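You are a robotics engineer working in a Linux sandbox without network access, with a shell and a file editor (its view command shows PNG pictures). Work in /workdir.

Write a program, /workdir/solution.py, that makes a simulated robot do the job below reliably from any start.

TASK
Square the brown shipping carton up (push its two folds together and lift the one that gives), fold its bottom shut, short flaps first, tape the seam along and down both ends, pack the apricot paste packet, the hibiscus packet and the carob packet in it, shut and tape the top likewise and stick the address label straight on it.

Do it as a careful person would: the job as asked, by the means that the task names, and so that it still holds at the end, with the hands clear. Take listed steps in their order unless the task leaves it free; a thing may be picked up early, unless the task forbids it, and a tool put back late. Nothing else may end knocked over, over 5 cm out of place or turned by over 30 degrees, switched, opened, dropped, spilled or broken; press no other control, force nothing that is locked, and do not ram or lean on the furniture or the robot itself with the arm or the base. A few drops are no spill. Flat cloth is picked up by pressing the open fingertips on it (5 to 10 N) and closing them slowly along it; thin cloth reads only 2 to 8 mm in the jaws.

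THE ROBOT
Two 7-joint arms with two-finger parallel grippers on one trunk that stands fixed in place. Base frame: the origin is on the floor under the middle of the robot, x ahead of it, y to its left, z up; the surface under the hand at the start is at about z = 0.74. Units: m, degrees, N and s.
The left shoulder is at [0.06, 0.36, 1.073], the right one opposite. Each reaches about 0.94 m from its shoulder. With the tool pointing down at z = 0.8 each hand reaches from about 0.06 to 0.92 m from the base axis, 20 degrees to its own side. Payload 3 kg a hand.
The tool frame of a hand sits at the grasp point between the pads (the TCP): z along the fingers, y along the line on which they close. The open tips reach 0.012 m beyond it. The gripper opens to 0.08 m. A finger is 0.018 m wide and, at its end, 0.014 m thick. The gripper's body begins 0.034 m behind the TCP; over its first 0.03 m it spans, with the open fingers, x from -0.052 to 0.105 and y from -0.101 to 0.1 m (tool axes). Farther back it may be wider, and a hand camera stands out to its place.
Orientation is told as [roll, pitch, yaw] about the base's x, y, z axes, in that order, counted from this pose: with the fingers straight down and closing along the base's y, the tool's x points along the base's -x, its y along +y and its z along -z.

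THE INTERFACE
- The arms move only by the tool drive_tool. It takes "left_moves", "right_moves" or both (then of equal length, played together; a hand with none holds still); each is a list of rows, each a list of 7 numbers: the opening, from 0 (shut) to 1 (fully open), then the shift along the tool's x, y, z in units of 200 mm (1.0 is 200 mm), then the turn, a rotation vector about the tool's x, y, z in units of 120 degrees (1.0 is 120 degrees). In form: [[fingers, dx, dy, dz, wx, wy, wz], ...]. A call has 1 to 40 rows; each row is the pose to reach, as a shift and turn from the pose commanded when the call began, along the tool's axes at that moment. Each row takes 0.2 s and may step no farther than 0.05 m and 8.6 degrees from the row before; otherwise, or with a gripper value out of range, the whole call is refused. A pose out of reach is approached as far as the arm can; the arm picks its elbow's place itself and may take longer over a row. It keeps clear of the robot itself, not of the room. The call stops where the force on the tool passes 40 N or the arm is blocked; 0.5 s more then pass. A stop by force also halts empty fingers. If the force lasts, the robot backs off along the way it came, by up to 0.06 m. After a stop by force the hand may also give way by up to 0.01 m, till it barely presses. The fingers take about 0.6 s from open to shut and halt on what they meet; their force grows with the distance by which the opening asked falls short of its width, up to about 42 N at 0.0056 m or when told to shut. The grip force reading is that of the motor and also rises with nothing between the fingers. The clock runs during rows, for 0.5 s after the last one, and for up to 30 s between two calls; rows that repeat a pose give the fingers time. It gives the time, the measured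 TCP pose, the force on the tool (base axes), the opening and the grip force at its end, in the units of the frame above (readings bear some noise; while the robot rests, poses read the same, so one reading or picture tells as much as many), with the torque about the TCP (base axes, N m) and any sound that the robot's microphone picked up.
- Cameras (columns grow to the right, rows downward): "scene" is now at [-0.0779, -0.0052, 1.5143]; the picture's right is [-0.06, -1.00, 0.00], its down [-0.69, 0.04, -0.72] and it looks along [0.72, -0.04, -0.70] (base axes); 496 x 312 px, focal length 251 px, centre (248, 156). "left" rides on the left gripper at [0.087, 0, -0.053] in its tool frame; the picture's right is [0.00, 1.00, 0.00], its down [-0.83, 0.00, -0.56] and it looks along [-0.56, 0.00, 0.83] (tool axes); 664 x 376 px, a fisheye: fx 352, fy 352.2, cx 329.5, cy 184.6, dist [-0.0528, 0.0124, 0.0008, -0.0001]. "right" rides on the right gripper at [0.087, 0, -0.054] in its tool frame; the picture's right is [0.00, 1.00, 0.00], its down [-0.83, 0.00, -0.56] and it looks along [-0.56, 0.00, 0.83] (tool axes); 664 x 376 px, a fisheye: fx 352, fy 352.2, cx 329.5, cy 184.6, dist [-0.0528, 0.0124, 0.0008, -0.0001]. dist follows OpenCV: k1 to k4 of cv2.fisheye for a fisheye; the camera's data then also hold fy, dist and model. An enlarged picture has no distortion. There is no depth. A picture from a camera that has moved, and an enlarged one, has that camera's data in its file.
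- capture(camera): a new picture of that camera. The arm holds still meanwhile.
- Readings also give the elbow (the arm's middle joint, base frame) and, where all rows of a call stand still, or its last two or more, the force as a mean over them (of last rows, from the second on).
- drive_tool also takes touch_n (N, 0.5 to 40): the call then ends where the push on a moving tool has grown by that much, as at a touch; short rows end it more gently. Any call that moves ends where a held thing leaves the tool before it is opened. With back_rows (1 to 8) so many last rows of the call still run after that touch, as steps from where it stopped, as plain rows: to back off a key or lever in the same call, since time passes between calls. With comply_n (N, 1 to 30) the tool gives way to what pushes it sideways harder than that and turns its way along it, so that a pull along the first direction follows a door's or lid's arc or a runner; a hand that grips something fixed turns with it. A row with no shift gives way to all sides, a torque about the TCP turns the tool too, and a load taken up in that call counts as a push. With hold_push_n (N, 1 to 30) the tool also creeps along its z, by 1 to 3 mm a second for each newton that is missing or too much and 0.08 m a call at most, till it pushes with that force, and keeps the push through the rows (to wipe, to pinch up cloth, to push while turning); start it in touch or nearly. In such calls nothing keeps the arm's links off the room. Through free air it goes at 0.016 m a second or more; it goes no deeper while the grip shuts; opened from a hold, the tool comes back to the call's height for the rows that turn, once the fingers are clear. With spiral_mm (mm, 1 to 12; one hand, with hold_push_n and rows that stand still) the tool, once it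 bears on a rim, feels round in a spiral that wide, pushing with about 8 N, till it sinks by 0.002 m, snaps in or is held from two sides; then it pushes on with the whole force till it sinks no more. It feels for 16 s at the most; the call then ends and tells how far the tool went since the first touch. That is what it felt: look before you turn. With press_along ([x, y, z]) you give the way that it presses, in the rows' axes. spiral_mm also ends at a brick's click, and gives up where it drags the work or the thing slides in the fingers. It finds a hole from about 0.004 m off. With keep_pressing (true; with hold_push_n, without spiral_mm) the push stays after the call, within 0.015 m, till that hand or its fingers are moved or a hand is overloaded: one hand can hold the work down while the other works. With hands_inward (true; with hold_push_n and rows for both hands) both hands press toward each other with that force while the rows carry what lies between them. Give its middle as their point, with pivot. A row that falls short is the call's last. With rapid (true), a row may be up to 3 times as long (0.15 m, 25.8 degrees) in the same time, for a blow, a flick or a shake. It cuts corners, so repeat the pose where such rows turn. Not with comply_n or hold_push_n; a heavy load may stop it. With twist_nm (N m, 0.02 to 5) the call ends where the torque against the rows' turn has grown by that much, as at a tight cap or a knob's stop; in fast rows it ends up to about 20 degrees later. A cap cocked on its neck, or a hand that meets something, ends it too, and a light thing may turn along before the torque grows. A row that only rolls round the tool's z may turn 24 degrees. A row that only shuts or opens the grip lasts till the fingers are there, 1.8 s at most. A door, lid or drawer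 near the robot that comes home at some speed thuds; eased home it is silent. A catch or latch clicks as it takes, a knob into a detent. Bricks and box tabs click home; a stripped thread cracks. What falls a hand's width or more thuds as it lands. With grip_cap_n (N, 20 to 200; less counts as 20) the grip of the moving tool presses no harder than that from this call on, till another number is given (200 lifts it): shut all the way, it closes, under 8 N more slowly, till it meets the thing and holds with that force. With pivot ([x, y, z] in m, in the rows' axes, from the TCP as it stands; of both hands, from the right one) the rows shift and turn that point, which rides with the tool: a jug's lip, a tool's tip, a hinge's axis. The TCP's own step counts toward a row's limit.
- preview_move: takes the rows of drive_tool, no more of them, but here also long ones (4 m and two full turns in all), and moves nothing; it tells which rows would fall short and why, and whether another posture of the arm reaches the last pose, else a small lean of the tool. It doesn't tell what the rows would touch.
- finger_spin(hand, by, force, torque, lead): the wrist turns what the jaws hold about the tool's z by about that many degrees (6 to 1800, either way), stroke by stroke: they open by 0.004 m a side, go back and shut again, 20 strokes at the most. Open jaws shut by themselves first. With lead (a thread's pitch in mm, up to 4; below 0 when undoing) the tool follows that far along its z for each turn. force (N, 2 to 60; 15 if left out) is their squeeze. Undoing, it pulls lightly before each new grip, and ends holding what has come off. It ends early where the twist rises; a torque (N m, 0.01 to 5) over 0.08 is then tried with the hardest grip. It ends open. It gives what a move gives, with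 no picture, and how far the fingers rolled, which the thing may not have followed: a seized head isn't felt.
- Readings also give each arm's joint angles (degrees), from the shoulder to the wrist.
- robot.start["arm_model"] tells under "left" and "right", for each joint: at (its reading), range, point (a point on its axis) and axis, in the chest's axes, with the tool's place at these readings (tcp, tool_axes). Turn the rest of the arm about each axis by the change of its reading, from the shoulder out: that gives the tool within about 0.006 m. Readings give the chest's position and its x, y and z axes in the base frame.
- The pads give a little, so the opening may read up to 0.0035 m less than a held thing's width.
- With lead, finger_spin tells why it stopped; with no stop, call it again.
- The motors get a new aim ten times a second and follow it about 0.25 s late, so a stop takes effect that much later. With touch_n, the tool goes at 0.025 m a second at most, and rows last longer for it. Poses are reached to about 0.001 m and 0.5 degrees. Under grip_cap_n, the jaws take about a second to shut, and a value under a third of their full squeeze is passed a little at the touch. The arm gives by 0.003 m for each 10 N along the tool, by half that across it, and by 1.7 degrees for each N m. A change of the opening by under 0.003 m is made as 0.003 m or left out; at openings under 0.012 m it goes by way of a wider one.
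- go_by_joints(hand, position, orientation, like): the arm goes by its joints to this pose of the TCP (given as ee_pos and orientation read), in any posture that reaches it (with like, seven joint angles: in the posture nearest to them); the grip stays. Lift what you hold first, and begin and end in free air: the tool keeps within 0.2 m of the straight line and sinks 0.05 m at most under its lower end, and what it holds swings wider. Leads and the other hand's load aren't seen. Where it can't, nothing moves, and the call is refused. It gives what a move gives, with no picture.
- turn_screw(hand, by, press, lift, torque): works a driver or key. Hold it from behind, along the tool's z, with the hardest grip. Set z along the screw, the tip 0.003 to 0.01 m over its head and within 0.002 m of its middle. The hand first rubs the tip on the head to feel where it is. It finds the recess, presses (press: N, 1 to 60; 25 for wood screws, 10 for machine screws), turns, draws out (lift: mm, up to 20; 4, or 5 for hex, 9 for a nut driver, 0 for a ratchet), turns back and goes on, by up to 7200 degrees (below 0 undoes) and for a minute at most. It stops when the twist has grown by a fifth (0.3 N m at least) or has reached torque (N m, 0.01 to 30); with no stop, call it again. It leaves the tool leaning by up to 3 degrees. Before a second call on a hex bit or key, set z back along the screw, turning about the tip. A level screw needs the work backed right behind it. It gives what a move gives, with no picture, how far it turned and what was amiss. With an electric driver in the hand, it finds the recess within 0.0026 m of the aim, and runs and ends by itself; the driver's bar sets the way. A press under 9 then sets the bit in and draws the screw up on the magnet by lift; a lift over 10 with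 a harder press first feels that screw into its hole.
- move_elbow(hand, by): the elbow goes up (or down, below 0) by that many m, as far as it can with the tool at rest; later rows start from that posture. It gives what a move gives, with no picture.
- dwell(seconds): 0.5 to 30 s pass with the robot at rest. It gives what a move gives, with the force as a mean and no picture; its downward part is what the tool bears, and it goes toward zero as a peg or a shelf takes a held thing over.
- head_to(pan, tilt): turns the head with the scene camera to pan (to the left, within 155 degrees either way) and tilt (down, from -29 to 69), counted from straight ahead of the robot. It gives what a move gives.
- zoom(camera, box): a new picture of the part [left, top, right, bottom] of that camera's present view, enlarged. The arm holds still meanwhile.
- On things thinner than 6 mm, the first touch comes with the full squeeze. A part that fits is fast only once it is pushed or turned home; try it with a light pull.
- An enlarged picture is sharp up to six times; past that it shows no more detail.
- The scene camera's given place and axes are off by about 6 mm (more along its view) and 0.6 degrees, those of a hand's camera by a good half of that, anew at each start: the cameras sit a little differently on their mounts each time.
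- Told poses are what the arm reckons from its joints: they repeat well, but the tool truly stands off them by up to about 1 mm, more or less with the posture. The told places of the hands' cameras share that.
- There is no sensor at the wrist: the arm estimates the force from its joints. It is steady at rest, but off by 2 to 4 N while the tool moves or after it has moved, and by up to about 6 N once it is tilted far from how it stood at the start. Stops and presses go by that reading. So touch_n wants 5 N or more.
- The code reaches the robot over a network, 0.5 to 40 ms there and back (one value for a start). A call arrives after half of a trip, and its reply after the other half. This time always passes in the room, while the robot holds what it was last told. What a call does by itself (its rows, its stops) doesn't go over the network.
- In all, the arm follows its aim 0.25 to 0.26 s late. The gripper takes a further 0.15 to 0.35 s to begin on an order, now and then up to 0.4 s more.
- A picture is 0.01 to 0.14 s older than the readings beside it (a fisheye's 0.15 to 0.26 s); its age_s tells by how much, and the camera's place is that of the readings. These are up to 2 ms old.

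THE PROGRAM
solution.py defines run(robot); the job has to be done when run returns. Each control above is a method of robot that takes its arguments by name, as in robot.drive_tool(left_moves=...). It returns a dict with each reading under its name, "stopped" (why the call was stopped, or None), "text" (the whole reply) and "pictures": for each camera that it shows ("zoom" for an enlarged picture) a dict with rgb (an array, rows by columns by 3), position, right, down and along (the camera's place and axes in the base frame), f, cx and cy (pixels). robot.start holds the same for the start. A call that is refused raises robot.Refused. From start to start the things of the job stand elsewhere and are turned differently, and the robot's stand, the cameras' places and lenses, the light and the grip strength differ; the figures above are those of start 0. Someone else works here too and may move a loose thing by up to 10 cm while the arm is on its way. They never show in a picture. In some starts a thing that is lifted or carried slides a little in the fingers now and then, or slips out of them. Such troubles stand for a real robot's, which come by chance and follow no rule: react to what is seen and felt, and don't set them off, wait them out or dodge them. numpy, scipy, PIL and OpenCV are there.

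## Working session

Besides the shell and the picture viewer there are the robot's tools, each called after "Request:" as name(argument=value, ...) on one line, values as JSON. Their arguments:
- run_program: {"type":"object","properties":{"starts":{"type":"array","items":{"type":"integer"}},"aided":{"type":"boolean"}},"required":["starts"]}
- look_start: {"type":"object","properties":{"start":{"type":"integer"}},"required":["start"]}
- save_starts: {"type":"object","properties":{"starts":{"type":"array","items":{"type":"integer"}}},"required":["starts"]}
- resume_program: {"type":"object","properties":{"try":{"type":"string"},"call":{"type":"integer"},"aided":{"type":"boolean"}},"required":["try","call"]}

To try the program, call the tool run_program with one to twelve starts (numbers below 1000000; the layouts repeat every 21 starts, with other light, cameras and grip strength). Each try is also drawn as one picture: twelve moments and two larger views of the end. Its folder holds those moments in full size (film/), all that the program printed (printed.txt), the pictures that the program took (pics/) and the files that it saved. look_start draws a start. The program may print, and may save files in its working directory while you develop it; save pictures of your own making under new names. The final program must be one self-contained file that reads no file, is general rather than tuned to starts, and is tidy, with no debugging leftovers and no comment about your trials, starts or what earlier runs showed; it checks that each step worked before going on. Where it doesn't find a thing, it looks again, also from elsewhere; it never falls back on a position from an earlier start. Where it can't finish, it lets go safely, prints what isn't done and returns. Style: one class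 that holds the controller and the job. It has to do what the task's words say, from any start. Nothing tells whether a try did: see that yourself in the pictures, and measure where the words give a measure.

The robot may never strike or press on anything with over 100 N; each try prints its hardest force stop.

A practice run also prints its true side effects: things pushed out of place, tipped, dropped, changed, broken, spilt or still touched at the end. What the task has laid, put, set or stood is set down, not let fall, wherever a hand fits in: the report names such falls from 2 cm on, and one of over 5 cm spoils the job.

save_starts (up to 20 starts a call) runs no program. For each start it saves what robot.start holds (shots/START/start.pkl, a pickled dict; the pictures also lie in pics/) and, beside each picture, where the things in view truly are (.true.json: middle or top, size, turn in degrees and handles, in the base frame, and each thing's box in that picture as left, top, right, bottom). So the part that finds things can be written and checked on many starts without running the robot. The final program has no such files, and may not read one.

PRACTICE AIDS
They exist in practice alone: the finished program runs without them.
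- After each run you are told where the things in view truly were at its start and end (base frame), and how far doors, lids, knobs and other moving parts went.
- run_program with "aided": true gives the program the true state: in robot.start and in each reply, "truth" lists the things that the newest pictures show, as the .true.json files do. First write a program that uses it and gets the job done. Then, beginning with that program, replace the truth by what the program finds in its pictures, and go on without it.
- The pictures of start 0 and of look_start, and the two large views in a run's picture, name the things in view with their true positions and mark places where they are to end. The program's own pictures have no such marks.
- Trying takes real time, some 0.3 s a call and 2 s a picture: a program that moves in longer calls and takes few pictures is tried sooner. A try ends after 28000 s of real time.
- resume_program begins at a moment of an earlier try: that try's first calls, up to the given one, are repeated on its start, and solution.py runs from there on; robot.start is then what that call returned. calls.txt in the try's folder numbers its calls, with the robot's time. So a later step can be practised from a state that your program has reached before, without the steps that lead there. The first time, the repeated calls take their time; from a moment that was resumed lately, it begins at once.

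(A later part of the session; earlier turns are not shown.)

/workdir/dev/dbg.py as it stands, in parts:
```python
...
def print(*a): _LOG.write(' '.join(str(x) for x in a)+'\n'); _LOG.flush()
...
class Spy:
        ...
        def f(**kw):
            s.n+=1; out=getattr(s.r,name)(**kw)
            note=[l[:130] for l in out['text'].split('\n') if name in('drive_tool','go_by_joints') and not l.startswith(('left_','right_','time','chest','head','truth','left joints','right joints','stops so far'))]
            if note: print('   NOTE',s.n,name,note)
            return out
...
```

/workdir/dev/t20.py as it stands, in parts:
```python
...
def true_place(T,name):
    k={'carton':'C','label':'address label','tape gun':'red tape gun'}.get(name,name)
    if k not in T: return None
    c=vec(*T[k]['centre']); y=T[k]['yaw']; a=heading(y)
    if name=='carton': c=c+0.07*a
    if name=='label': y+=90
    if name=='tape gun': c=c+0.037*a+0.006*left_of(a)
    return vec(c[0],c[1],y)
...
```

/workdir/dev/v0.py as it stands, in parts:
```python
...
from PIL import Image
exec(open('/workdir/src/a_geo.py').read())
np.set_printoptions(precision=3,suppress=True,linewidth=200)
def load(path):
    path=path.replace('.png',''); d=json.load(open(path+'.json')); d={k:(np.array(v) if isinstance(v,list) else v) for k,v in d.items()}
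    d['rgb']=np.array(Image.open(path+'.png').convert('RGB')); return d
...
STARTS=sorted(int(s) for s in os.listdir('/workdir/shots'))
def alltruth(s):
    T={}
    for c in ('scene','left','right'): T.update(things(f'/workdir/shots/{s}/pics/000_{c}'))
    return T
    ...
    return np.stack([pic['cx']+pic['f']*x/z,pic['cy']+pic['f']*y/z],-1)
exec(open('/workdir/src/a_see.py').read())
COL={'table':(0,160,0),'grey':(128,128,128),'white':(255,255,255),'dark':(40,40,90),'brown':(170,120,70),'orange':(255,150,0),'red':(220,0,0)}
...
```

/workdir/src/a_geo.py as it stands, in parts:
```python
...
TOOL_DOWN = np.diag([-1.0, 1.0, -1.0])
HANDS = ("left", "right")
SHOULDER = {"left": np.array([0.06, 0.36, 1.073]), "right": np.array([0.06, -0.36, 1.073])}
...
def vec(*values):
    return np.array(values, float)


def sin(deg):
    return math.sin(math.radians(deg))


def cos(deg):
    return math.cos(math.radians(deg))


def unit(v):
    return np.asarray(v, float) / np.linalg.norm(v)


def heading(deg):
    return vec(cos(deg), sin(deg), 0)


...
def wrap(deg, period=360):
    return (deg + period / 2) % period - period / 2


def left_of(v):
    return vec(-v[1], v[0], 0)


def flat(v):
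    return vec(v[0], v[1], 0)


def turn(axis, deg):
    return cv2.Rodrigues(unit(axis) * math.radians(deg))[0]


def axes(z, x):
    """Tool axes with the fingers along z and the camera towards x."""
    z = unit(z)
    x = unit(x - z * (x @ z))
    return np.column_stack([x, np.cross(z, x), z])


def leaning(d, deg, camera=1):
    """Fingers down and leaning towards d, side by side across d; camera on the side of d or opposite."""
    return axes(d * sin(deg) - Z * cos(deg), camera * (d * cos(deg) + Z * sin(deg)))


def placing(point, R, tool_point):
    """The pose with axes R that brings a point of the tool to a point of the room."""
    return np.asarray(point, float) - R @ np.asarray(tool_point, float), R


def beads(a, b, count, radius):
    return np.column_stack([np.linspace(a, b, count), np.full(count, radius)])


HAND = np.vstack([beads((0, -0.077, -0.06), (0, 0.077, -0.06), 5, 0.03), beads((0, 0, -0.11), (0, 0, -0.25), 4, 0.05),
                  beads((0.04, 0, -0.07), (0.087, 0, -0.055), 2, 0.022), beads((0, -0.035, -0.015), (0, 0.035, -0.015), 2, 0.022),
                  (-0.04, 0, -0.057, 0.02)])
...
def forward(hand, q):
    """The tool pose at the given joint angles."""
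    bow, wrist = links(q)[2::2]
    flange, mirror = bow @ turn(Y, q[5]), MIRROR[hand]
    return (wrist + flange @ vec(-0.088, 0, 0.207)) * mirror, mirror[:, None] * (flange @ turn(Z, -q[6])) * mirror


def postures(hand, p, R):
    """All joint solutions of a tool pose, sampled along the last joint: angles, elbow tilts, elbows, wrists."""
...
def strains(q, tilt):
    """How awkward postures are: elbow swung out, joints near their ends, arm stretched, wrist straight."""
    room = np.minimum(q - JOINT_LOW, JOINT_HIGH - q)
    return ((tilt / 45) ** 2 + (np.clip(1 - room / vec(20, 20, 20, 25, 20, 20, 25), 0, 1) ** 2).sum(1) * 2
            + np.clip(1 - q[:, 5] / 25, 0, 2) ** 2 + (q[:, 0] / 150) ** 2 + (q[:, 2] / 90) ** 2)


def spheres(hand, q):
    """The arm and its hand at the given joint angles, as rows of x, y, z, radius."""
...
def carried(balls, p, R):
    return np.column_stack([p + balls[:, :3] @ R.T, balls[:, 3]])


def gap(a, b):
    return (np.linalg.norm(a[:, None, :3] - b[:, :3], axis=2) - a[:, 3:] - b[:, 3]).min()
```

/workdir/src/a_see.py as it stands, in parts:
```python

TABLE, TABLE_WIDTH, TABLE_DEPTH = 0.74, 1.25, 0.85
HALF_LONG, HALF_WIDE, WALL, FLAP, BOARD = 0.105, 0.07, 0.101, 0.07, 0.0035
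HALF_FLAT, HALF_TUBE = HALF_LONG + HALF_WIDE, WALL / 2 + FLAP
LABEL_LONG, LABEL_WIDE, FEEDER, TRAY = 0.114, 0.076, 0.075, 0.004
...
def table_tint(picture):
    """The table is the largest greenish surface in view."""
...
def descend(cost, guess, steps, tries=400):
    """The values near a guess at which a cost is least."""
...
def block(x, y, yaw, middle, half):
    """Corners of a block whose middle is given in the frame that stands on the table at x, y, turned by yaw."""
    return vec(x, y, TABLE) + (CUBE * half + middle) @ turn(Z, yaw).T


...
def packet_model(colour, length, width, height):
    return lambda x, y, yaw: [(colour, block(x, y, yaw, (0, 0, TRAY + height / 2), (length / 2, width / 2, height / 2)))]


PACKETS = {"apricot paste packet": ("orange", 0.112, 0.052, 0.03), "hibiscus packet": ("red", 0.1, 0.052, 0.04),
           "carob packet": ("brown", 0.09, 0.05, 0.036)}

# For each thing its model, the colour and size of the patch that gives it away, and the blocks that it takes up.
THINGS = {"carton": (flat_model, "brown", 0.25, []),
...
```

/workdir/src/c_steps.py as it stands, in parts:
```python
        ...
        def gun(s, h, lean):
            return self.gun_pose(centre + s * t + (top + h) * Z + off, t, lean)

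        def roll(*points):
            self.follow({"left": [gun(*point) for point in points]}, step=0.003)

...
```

View /workdir/tmp/a.png

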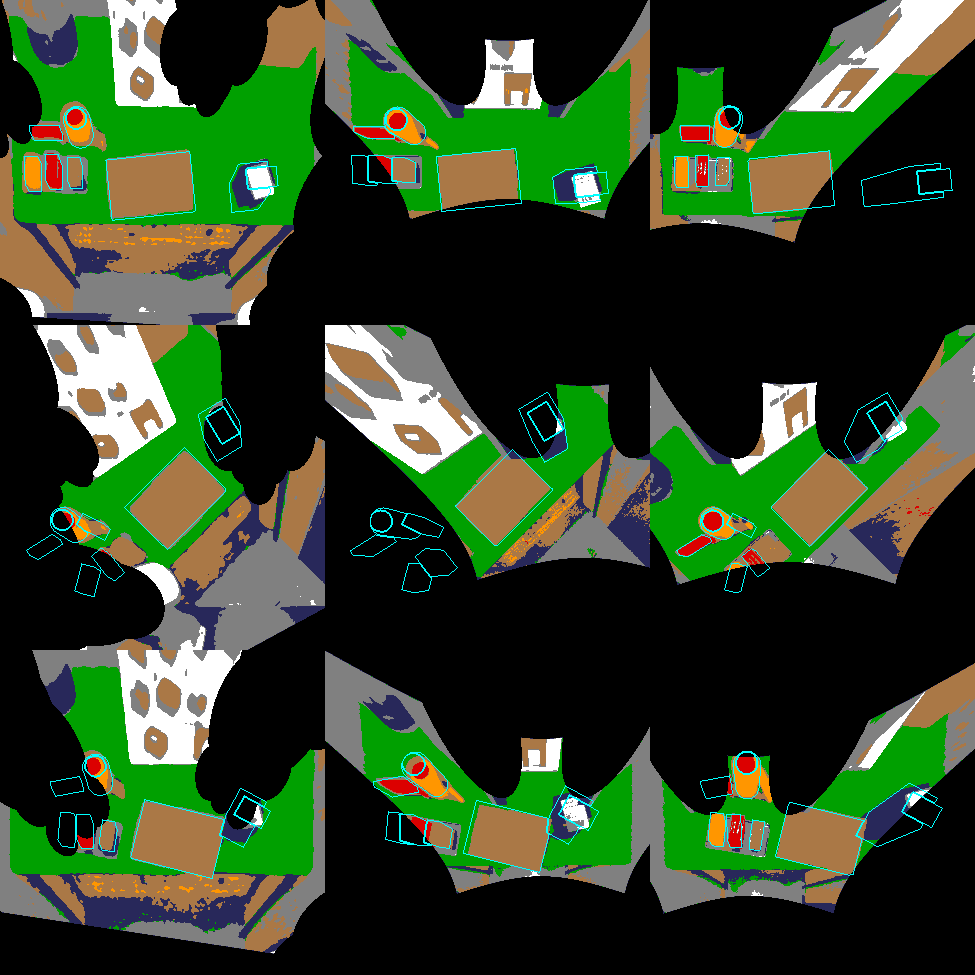

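```bash
cd /workdir; cat > src/b_poses.py <<'E'


# Goals of the hands: dicts from a hand to (position, axes, opening).

LOW_RIM, HIGH_RIM = TABLE + WALL + BOARD, TABLE + WALL + FLAP
TIP, HEEL, TOE = vec(0, 0, 0.012), vec(-0.009, 0, 0.012), vec(0.009, 0, 0.012)

# The gun's frame: from the roll's middle along the handle to the head, to the left of that and up, as it lies.
ROLLER, GRIP, GUN_TILT = vec(0.104, -0.056, 0), vec(-0.095, -0.022, 0.007), 10
GUN = np.vstack([beads((-0.177, -0.022, 0), (-0.067, -0.022, 0), 4, 0.017), beads(ROLLER - 0.015 * Z, ROLLER + 0.015 * Z, 2, 0.015),
                 [(0.028 * cos(a), 0.028 * sin(a), 0, 0.033) for a in range(0, 360, 60)], (0.063, -0.041, 0, 0.028)])
GUN_AXES = axes(-Z * cos(GUN_TILT) - X * sin(GUN_TILT), -X)
GUN_IN_HAND = carried(GUN, -GRIP @ GUN_AXES, GUN_AXES.T)


def frame(x, y, yaw):
    return vec(x, y, 0), heading(yaw)


def pressing(hand, place, spin, height):
    """Fingertips on the middle of the flat carton."""
    centre, u = frame(*place)
    return {hand: (*placing(centre + (TABLE + height) * Z, leaning(turn(Z, spin) @ u, 0, -1), TIP), 1.0)}


def folding(place, angle, push, press=0.0):
    """The left hand behind the fold that stays down and the right hand on the other, the short walls raised by angle."""
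    middle, u = frame(*place)
    foot = middle + u * (min(0.08, 2 * HALF_WIDE * (1 - cos(angle))) - HALF_FLAT) + TABLE * Z
    lean = np.interp(angle, (40, 68), (0, 23))
    p, R = placing(foot + push * u + (0.001 + 0.018 * sin(lean)) * Z, leaning(u, lean, -1), HEEL)
    body = p + R @ vec(-0.052, 0, -0.04) - foot
    p -= u * max(0, body @ u - body[2] * cos(angle) / max(sin(angle), 0.01) + BOARD - push)
    fold = foot + 2 * HALF_LONG * u + 2 * HALF_WIDE * (cos(angle) * u + sin(angle) * Z)
    return {"left": (p, R, 0.7),
            "right": (*placing(fold - push * u + (0.004 + 0.004 * max(0, cos(angle)) - press) * Z, leaning(-u, 8), TOE), 0.7)}


def tumbling(start, end, f, shape, gap, lift=0.0):
    """Both hands on the carton's sides, the part f through a quarter turn that brings its near side up.

    The yaws of start and end point to the left hand. The shape gives half the width between the hands, the carton's
    reach to the front, to the back and below the fingertips, and how the hands are tilted and lean at first."""
    half, front, back, below, cone, lean = shape
    centre, k = frame(*(start + f * vec(*(end - start)[:2], wrap(end[2] - start[2]))))
    d = -Z * cos(cone - 90 * f) - left_of(k) * sin(cone - 90 * f)
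    centre[2] = TABLE + back * sin(90 * f) + below * cos(90 * f) + lift
    return {hand: (*placing(centre - n * (half + gap), axes(n * sin(lean) + d * cos(lean), d * sin(lean) - n * cos(lean)), HEEL), 0.6)
            for hand, n in (("left", -k), ("right", k))}


TUBE_UP = (HALF_LONG + BOARD, HALF_TUBE, HALF_TUBE, 0.09, 55, 50)
BOX_OVER = (HALF_WIDE + BOARD, 0.1085, 0.1085, 0.1, 45, 55)
BOX_UP = (HALF_WIDE + BOARD, 0.1, 0.075, 0.1085, 50, 50)


def tucking(place, rim, along, up, jaws=1.0):
    """The inner finger of each hand at a short flap, so far inside and above its hinge."""
    centre, k = frame(*place)
    goals = {}
    for hand, n in (("left", -k), ("right", k)):
        R = axes(n * sin(20) - Z * cos(20), left_of(k))
        finger = TIP + Y * (0.007 + 0.04 * jaws) * np.sign(R[:, 1] @ n)
        goals[hand] = (*placing(centre + n * (along - HALF_LONG) + Z * (rim - BOARD + up), R, finger), jaws)
    return goals


def closing(place, rim, bend, radius=0.048):
    """The hands on the outsides of the long flaps, which are bent inwards by bend."""
    centre, t = frame(*place)
    return {hand: (*placing(centre + n * (radius * sin(bend) - BOARD * cos(bend) - HALF_WIDE)
                            + Z * (rim + radius * cos(bend) + BOARD * sin(bend)), leaning(n, 38, -1), TOE if bend > 52 else HEEL), 0.7)
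            for hand, n in (("left", -left_of(t)), ("right", left_of(t)))}


def spreading(place, half, bend):
    """The hands on the insides of the flaps that stand half from the centre, which are bent outwards by bend."""
    centre, k = frame(*place)
    hinge = LOW_RIM - BOARD * (half > HALF_WIDE)
    return {hand: (*placing(centre + n * (half + 0.052 * sin(bend)) + Z * (hinge + 0.052 * cos(bend)), leaning(-n, 22, -1), TOE), 0.6)
            for hand, n in (("left", k), ("right", -k))}


def pinching(hand, place, rim, side, bend, camera):
    """The jaws round the flap on the side so many degrees from the seam's direction."""
    centre, out = frame(*place[:2], place[2] + side)
    half, hinge = (HALF_WIDE, rim) if side % 180 else (HALF_LONG, rim - BOARD)
    up = Z * cos(bend) - out * sin(bend)
    return {hand: (centre + out * (half + BOARD / 2) + Z * hinge + up * (FLAP - 0.014), axes(-up, camera * left_of(out)), 0.0)}


def gun_grasp(place):
    centre, a = frame(*place)
    R = turn(Z, place[2])
    return {"left": (centre + (TABLE + 0.029) * Z + R @ GRIP, turn(a, 10) @ R @ GUN_AXES, 0.0)}


def taping(place, top, s, h, lean):
    """The gun with its roller s along the seam and h above the top, its handle leaning forwards."""
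    centre, t = frame(*place)
    a, b = -Z * cos(lean) - t * sin(lean), -t * cos(lean) + Z * sin(lean)
    R = np.column_stack([a, b, np.cross(a, b)])
    return {"left": (centre + s * t + (top + h) * Z + R @ (GRIP - ROLLER), R @ GUN_AXES, 0.0)}


def steadying(place, top, s, spin, lean, camera, jaws=1.0):
    """The right hand's fingertips on the top, on both sides of the seam."""
    centre, t = frame(*place)
    R = leaning(turn(Z, spin) @ t, lean, camera)
    return {"right": (*placing(centre + s * t + top * Z, R, TIP - camera * 0.009 * sin(min(90, 4 * lean)) * X), jaws)}


AHEAD_OF_GUN = [(0.052, spin, lean, 1) for spin in (55, 35, 70) for lean in (45, 55)]
BEHIND_GUN = [(-0.055, spin, lean, -1) for spin in (0, 30) for lean in (0, 20, 40)]


def packet_grasp(place, height):
    centre, along = frame(*place)
    return {"left": (centre + (TABLE + TRAY + height - 0.006) * Z, leaning(along, 20), 0.0)}


def packing(place, along, roll, height):
    centre, k = frame(*place)
    across = -left_of(k)
    return {"left": (centre + along * k + 0.008 * across + (TABLE + height) * Z, turn(across, roll) @ leaning(across, 20), 0.0)}


SLOTS = {"apricot paste packet": (-0.056, -25, 0.06), "hibiscus packet": (-0.006, 0, 0.074), "carob packet": (0.058, 25, 0.068)}


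def label_grasp(bend, d, lean):
    """The jaws round the label's free third, which begins at bend."""
    return {"right": (*placing(bend, axes(d * sin(lean) - Z * cos(lean), left_of(d)), (0, 0, 0.033)), 0.0)}


def labelling(place, slope):
    """The label with its far edge on the top and the rest sloping up to the jaws."""
    centre, t = frame(*place)
    edge = centre + t * LABEL_LONG / 2 + (LOW_RIM + 0.0005) * Z
    return label_grasp(edge + (LABEL_LONG * 2 / 3 + 0.001 * (1 - slope / 45)) * (Z * sin(slope) - t * cos(slope)), t, 45 + slope / 3)


def moved(goals, by=0.0, back=0.0, jaws=None):
    """The same goals shifted, drawn back along the fingers or with another opening."""
    return {hand: (p + by - back * R[:, 2], R, opening if jaws is None else jaws) for hand, (p, R, opening) in goals.items()}
E
cat > src/c_arms.py <<'E'


class Job:
    """Makes up, packs, tapes and labels the carton. A step that did not work raises RuntimeError."""

    def __init__(self, robot):
        self.robot = robot
        self.state = robot.start
        self.aim = {hand: (*self.pose(hand), min(1.0, self.state[hand + "_opening"] / 0.08)) for hand in HANDS}
        self.tint = {camera: table_tint(picture) for camera, picture in robot.start["pictures"].items()}
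        self.sounds, self.places, self.parks = "", {}, {}
        self.table = self.head = self.bench = self.dock = self.box = None
        self.skew, self.rim, self.has_gun = np.zeros(3), HIGH_RIM, False

    # ---------------------------------------------------------------- moving the arms

    def pose(self, hand):
        R = Rotation.from_euler("xyz", self.state[hand + "_orientation"], degrees=True).as_matrix()
        return vec(*self.state[hand + "_ee_pos"]), R @ TOOL_DOWN

    def reading(self, hand, name):
        return np.array(self.state[f"{hand}_{name}"])

    def wait(self, seconds):
        self.state = self.robot.dwell(seconds=seconds)

    def rows(self, hand, path):
        p0, R0, _ = self.aim[hand]
        return [[float(jaws), *(R0.T @ (p - p0) / 0.2).tolist(),
                 *(Rotation.from_matrix(R0.T @ R).as_rotvec() / math.radians(120)).tolist()] for p, R, jaws in path]

    def move(self, *goals, step=0.04, swing=7.5, rest=0, **options):
        """Drives the hands through the goals in straight lines, by so many m and degrees a row."""
        path = [{hand: self.aim[hand] for hand in goals[0]}]
        for goal in goals:
            legs = {hand: (p, R, goal[hand][0] - p, Rotation.from_matrix(R.T @ goal[hand][1]).as_rotvec())
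                    for hand, (p, R, _) in path[-1].items()}
            count = max(math.ceil(max(1, np.linalg.norm(shift) / step, math.degrees(np.linalg.norm(w)) / swing))
                        for _, _, shift, w in legs.values())
            path += [{hand: (p + shift * f, R @ Rotation.from_rotvec(w * f).as_matrix(), goal[hand][2])
                      for hand, (p, R, shift, w) in legs.items()} for f in np.arange(1, count + 1) / count]
        path += path[-1:] * rest
        for first in range(1, len(path), 40):
            part = path[first:first + 40]
            self.state = self.robot.drive_tool(
                **{hand + "_moves": self.rows(hand, [row[hand] for row in part]) for hand in part[0]}, **options)
            self.sounds += " ".join(line for line in self.state["text"].splitlines() if "heard" in line)
            self.aim.update(part[-1])
            if self.state["stopped"] or max(np.linalg.norm(self.pose(hand)[0] - p) for hand, (p, _, _) in part[-1].items()) > 0.015:
                self.aim.update({hand: (*self.pose(hand), jaws) for hand, (_, _, jaws) in part[-1].items()})
                raise RuntimeError(self.state["stopped"] or "a hand fell short of its goal")

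    def here(self, *hands, **change):
        return moved({hand: self.aim[hand] for hand in hands}, **change)

    def posture(self, hand, p, R, near=None):
        """The easiest posture for a pose, clear of the walls and close to the given one, if any: strain and angles."""
        q, tilt, elbow, wrist = postures(hand, p, R)
        if not len(q):
            return 30 + 100 * abs(np.linalg.norm(p - 0.207 * R[:, 2] - SHOULDER[hand]) - 0.5), None
        middle, ahead = frame(*self.table)
        cost = strains(q, tilt)
        for joint, room in ((elbow, 0.15), (wrist, 0.09)):
            cost += (np.clip(abs((joint - middle) @ left_of(ahead)) + room - TABLE_WIDTH / 2, 0, None) / 0.015) ** 2
        if near is not None:
            cost += (np.clip(abs(q - near)[:, 4:].max(1) - 45, 0, None) / 30) ** 2
        return min(cost.min(), 30), q[cost.argmin()]

    def hover(self, hand, p, R, height):
        """The place at travelling height over p, drawn in towards the shoulder as far as the reach demands."""
        inward = unit(flat(SHOULDER[hand] - p))
        places = [flat(p) + Z * max(height, p[2]) + inward * back for back in np.arange(0, 0.3, 0.02)]
        return places[np.argmin([self.posture(hand, place, R)[0] + 0.25 * k for k, place in enumerate(places)])]

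    def rise(self, *hands, height=1.07):
        if min(self.aim[hand][0][2] for hand in hands) < height - 0.01:
            self.move({hand: (self.hover(hand, p, R, height), R, jaws) for hand, (p, R, jaws) in self.here(*hands).items()})

    def swing_to(self, hand, p, R, near=None):
        """Takes a hand through free air to a pose, in the easiest posture for it."""
        start, goal = self.reading(hand, "joint angles"), self.posture(hand, p, R, near)[1]
        if goal is None:
            raise RuntimeError(f"the {hand} hand cannot reach {np.round(p, 2)}")
        parts, low = 1 + int(abs(goal - start)[:6].max() / 50), min(p[2], self.aim[hand][0][2])
        for k in range(1, parts + 1):
            like = start + (goal - start) * k / parts
            via, turned = (p, R) if k == parts else forward(hand, like)
            angles = Rotation.from_matrix(turned @ TOOL_DOWN).as_euler("xyz", degrees=True)
            try:
                self.state = self.robot.go_by_joints(hand=hand, position=[via[0], via[1], max(via[2], low)],
                                                     orientation=angles.tolist(), like=like.tolist())
            except self.robot.Refused as refusal:
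                if k == parts:
                    raise RuntimeError(f"the {hand} arm found no way: {refusal}") from refusal
            self.aim[hand] = (*self.pose(hand), self.aim[hand][2])
            if self.state["stopped"]:
                raise RuntimeError(self.state["stopped"])

    def approach(self, goals, height=1.07):
        """Brings the hands over their goals, turned as needed there, and down to them."""
        self.rise(*goals, height=height)
        for hand, (p, R, _) in goals.items():
            self.swing_to(hand, self.hover(hand, p, R, height), R, self.posture(hand, p, R)[1])
        self.move(goals)

    def park(self, *hands):
        """Lifts the hands and takes them out of the head camera's view of the carton."""
        hands = [hand for hand in hands or HANDS if np.linalg.norm(self.aim[hand][0] - self.parks[hand][0]) > 0.01]
        if hands:
            self.rise(*hands)
        for hand in hands:
            self.swing_to(hand, *self.parks[hand][:2])

    # ---------------------------------------------------------------- planning

    def crowding(self, balls, margin, without=""):
        """How far spheres come inside a margin round the walls, the back of the table and the things on it."""
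        blocks = [(self.table, (0, side * (TABLE_WIDTH / 2 + 0.5), 0), (2, 0.5, 2)) for side in (-1, 1)]
        blocks.append((self.table, (WORK_DEPTH + 0.3, 0, 0), (0.3, 1, 0.3)))
        blocks += [(place, *part) for name, place in self.places.items() if name != without for part in THINGS[name][-1]]
        return sum((max(0, margin - clearance(balls, *place, middle, half)) / 0.01) ** 2 for place, middle, half in blocks)

    def trouble(self, *goals, without="", gun=False):
        """How awkward and how tight the goals are, on average and at their worst."""
        costs = []
        for goal in goals:
            cost, arms = 0, []
            for hand, (p, R, _) in goal.items():
                strain, q = self.posture(hand, p, R)
                balls = carried(HAND, p, R) if q is None else spheres(hand, q)
                arms.append(np.vstack([balls, carried(GUN_IN_HAND, p, R)]) if gun and hand == "left" else balls)
                cost += strain + self.crowding(arms[-1], 0.015, without)
            costs.append(cost + (max(0, 0.005 - gap(*arms)) / 0.01) ** 2 if gun and len(arms) == 2 else cost)
        return (np.mean(costs) + max(costs)) / 2

    def footing(self, place, half, overhang, margin=0.02):
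        """How badly a carton of these half sizes fits on the table at a place."""
        corners = block(*place, (0, 0, 0.01), (*half, 0))[[0, 2, 6, 4]]
        outline = np.vstack([beads(a, b, 7, 0) for a, b in zip(corners, np.roll(corners, 1, 0))])
        front, ahead = frame(*self.table)
        return self.crowding(outline, margin) + (max(0, -((corners - front) @ ahead).min() - overhang) / 0.01) ** 2

    def best_place(self, cost, seeds):
        seeds = sorted(seeds, key=lambda seed: cost(*seed))[:2]
        return min((descend(cost, vec(*seed), (0.03, 0.03, 12), 60) for seed in seeds), key=lambda place: cost(*place))

    def squaring_cost(self, *place):
        middle, u = frame(*place)
        tube = vec(*(middle + 0.01 * u)[:2], place[2] + 180)
        return (self.footing(place, (HALF_FLAT, HALF_TUBE), 0.03, 0.012)
                + self.trouble(folding(place, 0, -0.01), folding(place, 90, 0), {"right": folding(place, 135, 0)["right"]},
                               tumbling(tube, tube, 0, TUBE_UP, 0.015)))

    def bench_cost(self, *place):
        """The carton's place for the work in which the hands face each other; its yaw points to the left hand."""
        place = vec(*place)
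        return (self.footing(place, (HALF_LONG + BOARD, HALF_LONG + BOARD), -0.01)
                + self.trouble(tumbling(place, place, 1, TUBE_UP, 0.02), tumbling(place, place, 0, BOX_UP, 0.015),
                               tumbling(place, place, 1, BOX_UP, 0.02), tucking(place, LOW_RIM, -0.075, 0.022, 0.2),
                               tucking(place, HIGH_RIM, 0.038, 0.02), spreading(place, HALF_LONG, 90), spreading(place, HALF_WIDE, 90)))

    def steadier(self, place, top, options, guns):
        """The easiest way of holding the carton down that leaves room for the gun: its cost and the way."""
        return min((self.trouble(*({**taping(place, top, *gun), **steadying(place, top, *option)} for gun in guns), gun=True), option)
                   for option in options)

    def dock_cost(self, *place):
        """The carton's place for taping and labelling; its yaw is the way of the gun."""
        across = vec(*place) + 90 * Z
        return (self.footing(place, (HALF_LONG + BOARD, HALF_WIDE + BOARD), -0.01)
                + self.trouble(closing(place, LOW_RIM, -70, 0.08), closing(place, HIGH_RIM, 90), tumbling(across, across, 0, BOX_OVER, 0.015),
                               labelling(place, 0))
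                + sum(self.steadier(place, top, AHEAD_OF_GUN[::2], GUN_STARTS)[0] + self.steadier(place, top, BEHIND_GUN[:3], GUN_ENDS)[0]
                      for top in (LOW_RIM, HIGH_RIM)) / 4)

    def plan(self):
        """Chooses where the carton is worked on, in the free part of the table round it."""
        front, ahead = frame(*self.table)
        middle = front + left_of(ahead) * ((frame(*self.places["carton"])[0] - front) @ left_of(ahead))
        spots = [(middle + depth * ahead + side * left_of(ahead))[:2] for depth in (0.13, 0.2) for side in (-0.06, 0, 0.06)]
        self.bench = self.best_place(self.bench_cost, [(*spot, yaw) for spot in spots for yaw in (70, 90, 110, 130)])
        self.dock = self.best_place(self.dock_cost, [(*spot, yaw) for spot in spots for yaw in (20, 40, 60)])
        return self.best_place(self.squaring_cost, [self.places["carton"]] + [(*spot, -yaw) for spot in spots for yaw in (45, 70, 90, 110)])
E
python3 - <<'E'
s=open('/workdir/src/a_geo.py').read()
s+='''

def clearance(balls, x, y, yaw, middle, half):
    """The least distance of spheres from a block, given as for block()."""
    outside = abs((balls[:, :3] - (x, y, TABLE)) @ turn(Z, yaw) - middle) - half
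    return (np.linalg.norm(np.maximum(outside, 0), axis=1) + np.minimum(outside.max(1), 0) - balls[:, 3]).min()
'''
open('/workdir/src/a_geo.py','w').write(s)
s=open('/workdir/src/a_see.py').read()
s=s.replace("TABLE, TABLE_WIDTH, TABLE_DEPTH = 0.74, 1.25, 0.85","TABLE, TABLE_WIDTH, TABLE_DEPTH, WORK_DEPTH = 0.74, 1.25, 0.85, 0.46")
s=s[:s.index('# For each thing its model')]+'''# For each thing its model, the colour, size and height of the patch that gives it away, and the blocks that it takes up.
THINGS = {"carton": (flat_model, "brown", 0.25, 0.01, []),
          "label": (label_model, "white", 0.08, FEEDER, [((0.015, 0, 0), (0.072, 0.06, FEEDER))]),
          "tape gun": (gun_model, "red", 0.07, 0.058, [((0.03, -0.008, 0), (0.087, 0.062, 0.058)), ((-0.12, -0.022, 0), (0.07, 0.011, 0.044))]),
          **{name: (packet_model(colour, length, width, height), colour, 0.06, height,
                    [((0, 0, 0), (length / 2, width / 2, TRAY + height)), ((0, 0, 0), (0.075, 0.05, 0.012))])
             for name, (colour, length, width, height) in PACKETS.items()}}
'''
open('/workdir/src/a_see.py','w').write(s)
s=open('/workdir/src/b_poses.py').read()
s=s.replace("AHEAD_OF_GUN = ","GUN_STARTS, GUN_ENDS = [(-0.14, -0.038, -25), (-0.075, 0.0125, -25)], [(0.1, 0.0125, 50), (0.15, -0.044, 45)]\nAHEAD_OF_GUN = ")
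open('/workdir/src/b_poses.py','w').write(s)
E
cat > dev/t21.py <<'E'
exec(open('/workdir/dev/t20.py').read().split("if __name__")[0])
exec(open('/workdir/src/b_poses.py').read()); exec(open('/workdir/src/c_arms.py').read())
TAB={0:(0,.555,.545),1:(45,.54,.475),2:(0,.556,.598),3:(0,.555,.529),4:(45,.545,.478),5:(0,.605,.58),6:(0,.544,.532),7:(0,.55,.545),8:(0,.543,.54),9:(0,.555,.635),10:(0,.559,.535),11:(0,.555,.538),12:(0,.533,.63),13:(0,.538,.584),14:(0,.557,.632),15:(0,.555,.547),16:(45,.55,.475),17:(0,.563,.587),18:(0,.554,.641),19:(0,.555,.53),20:(0,.548,.521)}
class R0:
    def __init__(s,n): s.start=pickle.load(open(f'/workdir/shots/{n}/start.pkl','rb'))
def setup(s):
    j=Job(R0(s)); a,F,L=TAB[s]; f=heading(a); j.table=vec(*(F*f+(L-0.625)*left_of(f))[:2],a); T=alltruth(s)
    for k in (s+21,s+42):
        if k in STARTS: T={**alltruth(k),**T}
    for n in THINGS:
        t=true_place(T,n)
        if t is None and n=='tape gun': t=vec(*((F+0.345)*f+(L-0.3)*left_of(f))[:2],a-90)
        if t is None and n=='label': t=vec(*((F+0.13)*f+(L-0.94)*left_of(f))[:2],a)
        if t is not None: j.places[n]=t
    return j
if __name__=='__main__':
  for s in map(int,sys.argv[1:]):
    j=setup(s); t0=time.time(); sq=j.plan(); f=lambda p:'(%.3f %.3f %.0f)'%tuple(p)
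    print(s,'flat',f(j.places['carton']),'%.1f'%j.squaring_cost(*j.places['carton']),'->',f(sq),'%.1f'%j.squaring_cost(*sq),'bench',f(j.bench),'%.1f'%j.bench_cost(*j.bench),'dock',f(j.dock),'%.1f'%j.dock_cost(*j.dock),j.steadier(j.dock,LOW_RIM,AHEAD_OF_GUN,GUN_STARTS)[1],j.steadier(j.dock,LOW_RIM,BEHIND_GUN,GUN_ENDS)[1],'%.0fs'%(time.time()-t0),flush=True)
E
python3 dev/t21.py 0 1 2 4 5 16
```

```text
0 flat (0.694 -0.032 -85) 2.2 -> (0.813 -0.125 -82) 0.6 bench (0.744 -0.073 91) 0.7 dock (0.693 0.025 25) 1.3 (0.052, 70, 45, 1) (-0.055, 30, 0, -1) 32s
1 flat (0.680 0.391 55) 310.1 -> (0.655 0.356 -109) 43.3 bench (0.594 0.360 95) 12.7 dock (0.621 0.287 24) 17.7 (0.052, 55, 55, 1) (-0.055, 30, 20, -1) 36s
2 flat (0.754 -0.067 -89) 20.5 -> (0.811 -0.043 -82) 4.8 bench (0.749 0.002 89) 3.2 dock (0.694 0.011 25) 1.7 (0.052, 70, 55, 1) (-0.055, 30, 0, -1) 31s
4 flat (0.611 0.386 -45) 81.1 -> (0.667 0.351 -110) 43.6 bench (0.538 0.423 95) 12.0 dock (0.626 0.285 23) 20.8 (0.052, 55, 55, 1) (-0.055, 30, 20, -1) 32s
5 flat (0.745 -0.093 -84) 15.7 -> (0.785 -0.045 -73) 1.4 bench (0.743 -0.016 90) 0.7 dock (0.720 0.012 28) 8.9 (0.052, 70, 45, 1) (-0.055, 0, 0, -1) 31s
16 flat (0.637 0.338 -44) 84.6 -> (0.674 0.350 -110) 44.0 bench (0.569 0.396 94) 14.1 dock (0.619 0.314 13) 23.6 (0.052, 55, 55, 1) (-0.055, 30, 20, -1) 34s
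```

```bash
cd /workdir; cat > dev/t22.py <<'E'
exec(open('/workdir/dev/t21.py').read().split("if __name__=='__main__':\n  for s in map")[0])
def show(j,tag,goal,gun=False):
    o=tag+':'; arms=[]
    for hand,(p,R,_) in goal.items():
        st,q=j.posture(hand,p,R); balls=carried(HAND,p,R) if q is None else spheres(hand,q)
        if gun and hand=='left': balls=np.vstack([balls,carried(GUN_IN_HAND,p,R)])
        arms.append(balls); o+=' %s %.1f+%.1f %s'%(hand[0],st,j.crowding(balls,0.015),None if q is None else q.round().astype(int))
    print(o,'gap %.3f'%gap(*arms) if len(arms)==2 else '')
if __name__=='__main__':
  j=setup(4); print(j.places)
  place=vec(0.667,0.351,-110); middle,u=frame(*place); tube=vec(*(middle+0.01*u)[:2],place[2]+180); print('foot',j.footing(place,(HALF_FLAT,HALF_TUBE),0.03,0.012))
  for a in (0,40,90,135): show(j,'fold%d'%a,folding(place,a,0))
  show(j,'tumble',tumbling(tube,tube,0,TUBE_UP,0.015))
  place=vec(0.538,0.423,95); print('foot',j.footing(place,(.1085,.1085),-0.01))
  for k,g in enumerate((tumbling(place, place, 1, TUBE_UP, 0.02), tumbling(place, place, 0, BOX_UP, 0.015),tumbling(place, place, 1, BOX_UP, 0.02), tucking(place, LOW_RIM, -0.075, 0.022, 0.2),tucking(place, HIGH_RIM, 0.038, 0.02), spreading(place, HALF_LONG, 90), spreading(place, HALF_WIDE, 90))): show(j,'b%d'%k,g)
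  place=vec(0.626,0.285,23); across=place+90*Z; print('foot',j.footing(place,(.1085,.0735),-0.01))
  for k,g in enumerate((closing(place, LOW_RIM, -70, 0.08), closing(place, HIGH_RIM, 90), tumbling(across, across, 0, BOX_OVER, 0.015),labelling(place, 0))): show(j,'d%d'%k,g)
  for top in (LOW_RIM,HIGH_RIM):
    for g in GUN_STARTS: show(j,'gs',{**taping(place,top,*g),**steadying(place,top,0.052,55,55,1)},True)
    for g in GUN_ENDS: show(j,'ge',{**taping(place,top,*g),**steadying(place,top,-0.055,30,20,-1)},True)
E
python3 dev/t22.py
```

```text
{'carton': array([  0.611,   0.386, -45.   ]), 'label': array([ 0.824,  0.167, 32.   ]), 'tape gun': array([  0.483,   0.802, -59.   ]), 'apricot paste packet': array([ 0.277,  0.714, 42.   ]), 'hibiscus packet': array([ 0.334,  0.651, 42.   ]), 'carob packet': array([ 0.391,  0.588, 42.   ])}
foot 0.2203983273402035
fold0: l 0.0+0.0 [ -12   51   -2   90    2   39 -125] r 0.7+0.0 [  25   65   27   72  -29   43 -193] gap 0.149
fold40: l 0.0+0.0 [ -10   48   -2   96    3   36 -123] r 0.7+0.0 [  22   55   30   76  -28   49 -193] gap 0.079
fold90: l 0.0+0.0 [ -14   53   -1   84   23   58 -139] r 1.1+0.0 [  33   64   26   49  -23   63 -197] gap 0.079
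fold135: l 0.0+27.8 [ -20   62    1   68   18   67 -139] r 68.3+0.0 None gap 0.069
tumble: l 0.8+1.9 [ -41   53   20   89   54   71 -197] r 0.8+0.0 [  41   53    6   82 -156   26   95] gap 0.256
foot 8.034496472414938
b0: l 0.1+6.7 [ -30   40   -6   96   31   97 -117] r 0.1+0.0 [ 45  63  -5  61  72  66 -73] gap 0.266
b1: l 2.3+0.0 [ -89   38   52  134   58   44 -203] r 0.8+0.0 [  73   62  -24   69  149   19 -189] gap 0.186
b2: l 0.0+1.4 [ -29   45   -4   96   31   95 -113] r 1.9+0.0 [ 40  83  12  32  54  67 -59] gap 0.196
b3: l 0.0+0.0 [-30  20  -3 124  25  50 -47] r 0.1+0.0 [44 47  5 83 18 38 29] gap 0.233
b4: l 0.0+0.0 [-18   9  -8 131  26  51 -39] r 0.1+0.0 [49 56  4 59 13 51 39] gap 0.067
b5: l 0.0+0.0 [ -27   19   -3  127   29   47 -137] r 0.1+0.0 [ 47  54   5  73  19  39 -59] gap 0.235
b6: l 0.0+0.0 [ -23   17   -3  130   31   45 -135] r 0.1+0.0 [ 49  60   4  62  17  44 -55] gap 0.165
foot 15.177846048339886
d0: l 0.0+0.0 [ -15   15   -1  134   60   45 -133] r 0.0+0.0 [  29   61    5   57   39   62 -101] gap 0.289
d1: l 0.0+0.0 [   0   12    0  130   62   40 -117] r 1.8+0.0 [ 38  72   9  32  31  67 -83] gap 0.012
d2: l 1.6+0.0 [  42   37  -55  141  127   79 -199] r 0.1+0.0 [  37   59   -1   74   98   46 -177] gap 0.188
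d3: r 0.1+0.0 [  42   53   11   77  -78   24 -181] 
gs: l 1.7+0.0 [-69   3  60 167 101  94 -15] r 0.7+0.0 [46 76  0 42 66 28 97] gap 0.066
gs: l 0.5+0.0 [ 23  -3 -33 160 100  93  -3] r 0.7+0.0 [46 76  0 42 66 28 97] gap 0.006
ge: l 0.1+0.0 [-13  47  -3  83 106  84  99] r 0.1+0.0 [47 54  4 73 -4 33 -1] gap 0.103
ge: l 0.1+3.2 [-12  60  -7  68 109  86  97] r 0.1+0.0 [47 54  4 73 -4 33 -1] gap 0.120
gs: l 1.6+0.0 [ -7 -16   1 172 105  93  -1] r 0.3+0.0 [47 66 -3 49 67 30 99] gap 0.064
gs: l 0.6+0.0 [-18 -16   9 162 104  95   9] r 0.3+0.0 [47 66 -3 49 67 30 99] gap 0.006
ge: l 0.3+0.0 [-20  41   7  84 101  79 103] r 0.1+0.0 [47 48  5 74 -4 38 -1] gap 0.103
ge: l 0.2+3.2 [-10  53 -10  72 110  86 101] r 0.1+0.0 [47 48  5 74 -4 38 -1] gap 0.098
```

```bash
cd /workdir; python3 - <<'E'
s=open('src/b_poses.py').read()
s=s.replace('''    return {"left": (p, R, 0.7),
            "right": (*placing(fold - push * u + (0.004 + 0.004 * max(0, cos(angle)) - press) * Z, leaning(-u, 8), TOE), 0.7)}''','''    fold += (0.004 + 0.004 * max(0, cos(angle)) - press) * Z - push * u
    return {"left": (p, R, 0.7), "right": (*placing(fold, leaning(-u, np.interp(angle, (50, 90, 135), (8, 25, 35))), TOE), 0.7)}''')
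s=s.replace("[(-0.14, -0.038, -25), (-0.075, 0.0125, -25)]","[(-0.145, -0.01, -25), (-0.075, 0.0125, -25)]")
open('src/b_poses.py','w').write(s)
s=open('src/c_arms.py').read()
a=s.index('    def trouble('); 
s=s[:a]+'''    def arm(self, hand, goal, without="", gun=False):
        """How awkward and how tight a hand's goal is, and the spheres that the arm then takes up."""
        p, R, _ = goal[hand]
        strain, q = self.posture(hand, p, R)
        balls = carried(HAND, p, R) if q is None else spheres(hand, q)
        balls = np.vstack([balls, carried(GUN_IN_HAND, p, R)]) if gun else balls
        return strain + self.crowding(balls, 0.015, without), balls

    def trouble(self, *goals, without=""):
        costs = [sum(self.arm(hand, goal, without)[0] for hand in goal) for goal in goals]
        return (np.mean(costs) + max(costs)) / 2

    def steadier(self, place, top, options, guns):
        """The easiest way of holding the carton down that leaves room for the gun: the cost for both arms and the way."""
        costs, bodies = zip(*(self.arm("left", taping(place, top, *gun), gun=True) for gun in guns))
        arms = [self.arm("right", steadying(place, top, *option)) for option in options]
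        return min((max(costs) + cost + (max(0, 0.005 - gap(balls, np.vstack(bodies))) / 0.01) ** 2, option)
                   for (cost, balls), option in zip(arms, options))

    def footing(self, place, half, margin=0.02):
        """How badly a carton of these half sizes fits on the table at a place; a corner may stand out a little."""
        corners = block(*place, (0, 0, 0.01), (*half, 0))[[0, 2, 6, 4]]
        outline = np.vstack([beads(a, b, 7, 0) for a, b in zip(corners, np.roll(corners, 1, 0))])
        front, ahead = frame(*self.table)
        return self.crowding(outline, margin) + (max(0, 0.02 - ((corners - front) @ ahead).min()) / 0.035) ** 4

    def best_place(self, cost, seeds):
        return descend(cost, vec(*min(seeds, key=lambda seed: cost(*seed))), (0.03, 0.03, 12), 70)

    def squaring_cost(self, *place):
        middle, u = frame(*place)
        tube, way = vec(*(middle + 0.01 * u)[:2], place[2] + 180), place - self.places["carton"]
        return (self.footing(place, (HALF_FLAT, HALF_TUBE - 0.03), 0.012) + self.footing(place, (HALF_FLAT - 0.06, HALF_TUBE), 0.012)
                + self.trouble(folding(place, 0, -0.01), folding(place, 60, 0), {"right": folding(place, 135, 0)["right"]},
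                               tumbling(tube, tube, 0, TUBE_UP, 0.015)) + math.hypot(*way[:2]) / 0.1 + abs(wrap(way[2])) / 90)

    def bench_cost(self, *place):
        """The carton's place for the work in which the hands face each other; its yaw points to the left hand."""
        place, half = vec(*place), (HALF_LONG + BOARD, HALF_WIDE + BOARD)
        return (max(self.footing(place, half), self.footing(place, half[::-1]))
                + self.trouble(tumbling(place, place, 1, TUBE_UP, 0.02), tumbling(place, place, 0, BOX_UP, 0.015),
                               tumbling(place, place, 1, BOX_UP, 0.02), tucking(place, LOW_RIM, -0.075, 0.022, 0.2),
                               tucking(place, HIGH_RIM, 0.038, 0.02), spreading(place, HALF_LONG, 90)))

    def dock_cost(self, *place):
        """The carton's place for taping and labelling; its yaw is the way of the gun."""
        across = vec(*place) + 90 * Z
        return (self.footing(place, (HALF_LONG + BOARD, HALF_WIDE + BOARD))
                + self.trouble(closing(place, LOW_RIM, -70, 0.08), closing(place, HIGH_RIM, 90),
                               tumbling(across, across, 0, BOX_OVER, 0.015), labelling(place, 0))
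                + max(self.steadier(place, top, AHEAD_OF_GUN[:4], GUN_STARTS)[0] for top in (LOW_RIM, HIGH_RIM))
                + self.steadier(place, LOW_RIM, BEHIND_GUN[:3], GUN_ENDS)[0])

    def spots(self, yaws):
        """Places to begin a search from, in the free part of the table round the carton."""
        front, ahead = frame(*self.table)
        middle = front + left_of(ahead) * ((frame(*self.places["carton"])[0] - front) @ left_of(ahead))
        return [(*(middle + depth * ahead + side * left_of(ahead))[:2], yaw)
                for depth in (0.12, 0.19) for side in (-0.06, 0, 0.06) for yaw in yaws]

    def plan(self):
        self.bench = self.best_place(self.bench_cost, self.spots((70, 90, 110)))
        self.dock = self.best_place(self.dock_cost, self.spots((0, 20, 40)))
        return self.best_place(self.squaring_cost, [self.places["carton"]] + self.spots((-45, -70, -90, -110)))
'''
open('src/c_arms.py','w').write(s)
E
(python3 dev/t21.py 0 1 2 3 4 5 6 7 8 9 > tmp/p1 &  python3 dev/t21.py 10 11 12 13 14 15 16 17 18 19 20 > tmp/p2; wait); cat tmp/p1 tmp/p2
```

```text
0 flat (0.694 -0.032 -85) 2.2 -> (0.715 -0.034 -75) 1.8 bench (0.744 -0.073 91) 0.7 dock (0.685 0.014 24) 1.7 (0.052, 70, 45, 1) (-0.055, 0, 0, -1) 11s
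1 flat (0.680 0.391 55) 314.1 -> (0.653 0.372 -106) 41.6 bench (0.572 0.372 96) 2.4 dock (0.623 0.278 26) 8.9 (0.052, 55, 55, 1) (-0.055, 30, 20, -1) 11s
2 flat (0.754 -0.067 -89) 20.1 -> (0.751 -0.076 -93) 14.5 bench (0.749 0.003 89) 3.2 dock (0.679 0.010 22) 2.0 (0.052, 70, 55, 1) (-0.055, 0, 0, -1) 11s
3 flat (0.738 -0.107 -97) 12.7 -> (0.771 -0.079 -74) 2.1 bench (0.732 -0.081 90) 0.8 dock (0.672 -0.138 49) 44.3 (0.052, 55, 55, 1) (-0.055, 30, 40, -1) 11s
4 flat (0.611 0.386 -45) 81.0 -> (0.631 0.399 -106) 40.7 bench (0.608 0.338 95) 2.4 dock (0.511 0.391 20) 17.9 (0.052, 35, 55, 1) (-0.055, 30, 20, -1) 11s
5 flat (0.745 -0.093 -84) 15.8 -> (0.803 -0.042 -79) 1.8 bench (0.741 -0.017 90) 0.8 dock (0.729 -0.095 39) 46.3 (0.052, 55, 45, 1) (-0.055, 30, 20, -1) 11s
6 flat (0.680 -0.081 -95) 14.4 -> (0.768 -0.094 -73) 2.8 bench (0.743 -0.089 92) 0.8 dock (0.674 -0.002 23) 1.7 (0.052, 70, 45, 1) (-0.055, 0, 0, -1) 15s
7 flat (0.727 -0.083 -94) 5.0 -> (0.734 -0.074 -78) 1.7 bench (0.742 -0.073 92) 0.7 dock (0.682 0.018 25) 1.6 (0.052, 70, 45, 1) (-0.055, 0, 0, -1) 12s
8 flat (0.725 -0.115 -64) 21.6 -> (0.747 -0.096 -77) 1.9 bench (0.740 -0.079 92) 0.7 dock (0.669 -0.019 22) 1.9 (0.052, 70, 45, 1) (-0.055, 0, 0, -1) 11s
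9 flat (0.676 -0.056 -103) 15.2 -> (0.750 -0.000 -116) 8.6 bench (0.748 -0.015 89) 2.1 dock (0.691 0.037 24) 1.7 (0.052, 70, 55, 1) (-0.055, 0, 0, -1) 10s
10 flat (0.734 -0.176 -79) 28.3 -> (0.789 -0.109 -88) 2.3 bench (0.708 -0.108 97) 1.2 dock (0.691 -0.148 34) 6.2 (0.052, 70, 55, 1) (-0.055, 0, 0, -1) 12s
11 flat (0.745 -0.135 -90) 13.3 -> (0.734 -0.099 -75) 3.0 bench (0.738 -0.089 92) 0.9 dock (0.672 -0.150 48) 44.1 (0.052, 55, 55, 1) (-0.055, 30, 40, -1) 11s
12 flat (0.691 -0.073 -110) 13.5 -> (0.745 -0.018 -74) 2.4 bench (0.745 -0.008 90) 0.7 dock (0.655 0.020 19) 1.4 (0.052, 70, 45, 1) (-0.055, 30, 0, -1) 11s
13 flat (0.745 -0.085 -90) 13.3 -> (0.764 -0.045 -72) 3.2 bench (0.711 -0.037 98) 1.0 dock (0.660 -0.006 20) 1.7 (0.052, 70, 55, 1) (-0.055, 0, 0, -1) 11s
14 flat (0.712 0.024 -78) 2.2 -> (0.726 0.035 -72) 1.3 bench (0.748 0.017 90) 0.7 dock (0.689 0.088 25) 1.1 (0.052, 55, 55, 1) (-0.055, 0, 0, -1) 12s
15 flat (0.704 -0.040 -87) 2.1 -> (0.713 -0.039 -76) 1.7 bench (0.744 -0.053 91) 0.7 dock (0.684 0.029 23) 1.5 (0.052, 70, 55, 1) (-0.055, 0, 0, -1) 11s
16 flat (0.637 0.338 -44) 84.8 -> (0.662 0.374 -107) 41.2 bench (0.621 0.328 94) 2.4 dock (0.555 0.360 17) 19.1 (0.052, 35, 55, 1) (-0.055, 30, 20, -1) 12s
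17 flat (0.735 -0.058 -107) 11.9 -> (0.770 -0.032 -74) 1.9 bench (0.745 -0.028 91) 0.7 dock (0.692 0.043 25) 1.5 (0.052, 70, 45, 1) (-0.055, 30, 0, -1) 12s
18 flat (0.723 -0.012 -103) 9.5 -> (0.758 -0.023 -74) 1.8 bench (0.747 -0.011 90) 0.7 dock (0.684 0.075 24) 1.1 (0.052, 70, 55, 1) (-0.055, 0, 0, -1) 13s
19 flat (0.745 -0.135 -90) 13.3 -> (0.759 -0.083 -77) 2.0 bench (0.738 -0.083 92) 0.8 dock (0.672 -0.150 48) 44.1 (0.052, 55, 55, 1) (-0.055, 30, 40, -1) 12s
20 flat (0.745 -0.135 -90) 13.3 -> (0.761 -0.083 -77) 2.0 bench (0.742 -0.070 92) 0.7 dock (0.649 -0.162 32) 15.7 (0.052, 70, 45, 1) (-0.055, 0, 0, -1) 10s
```

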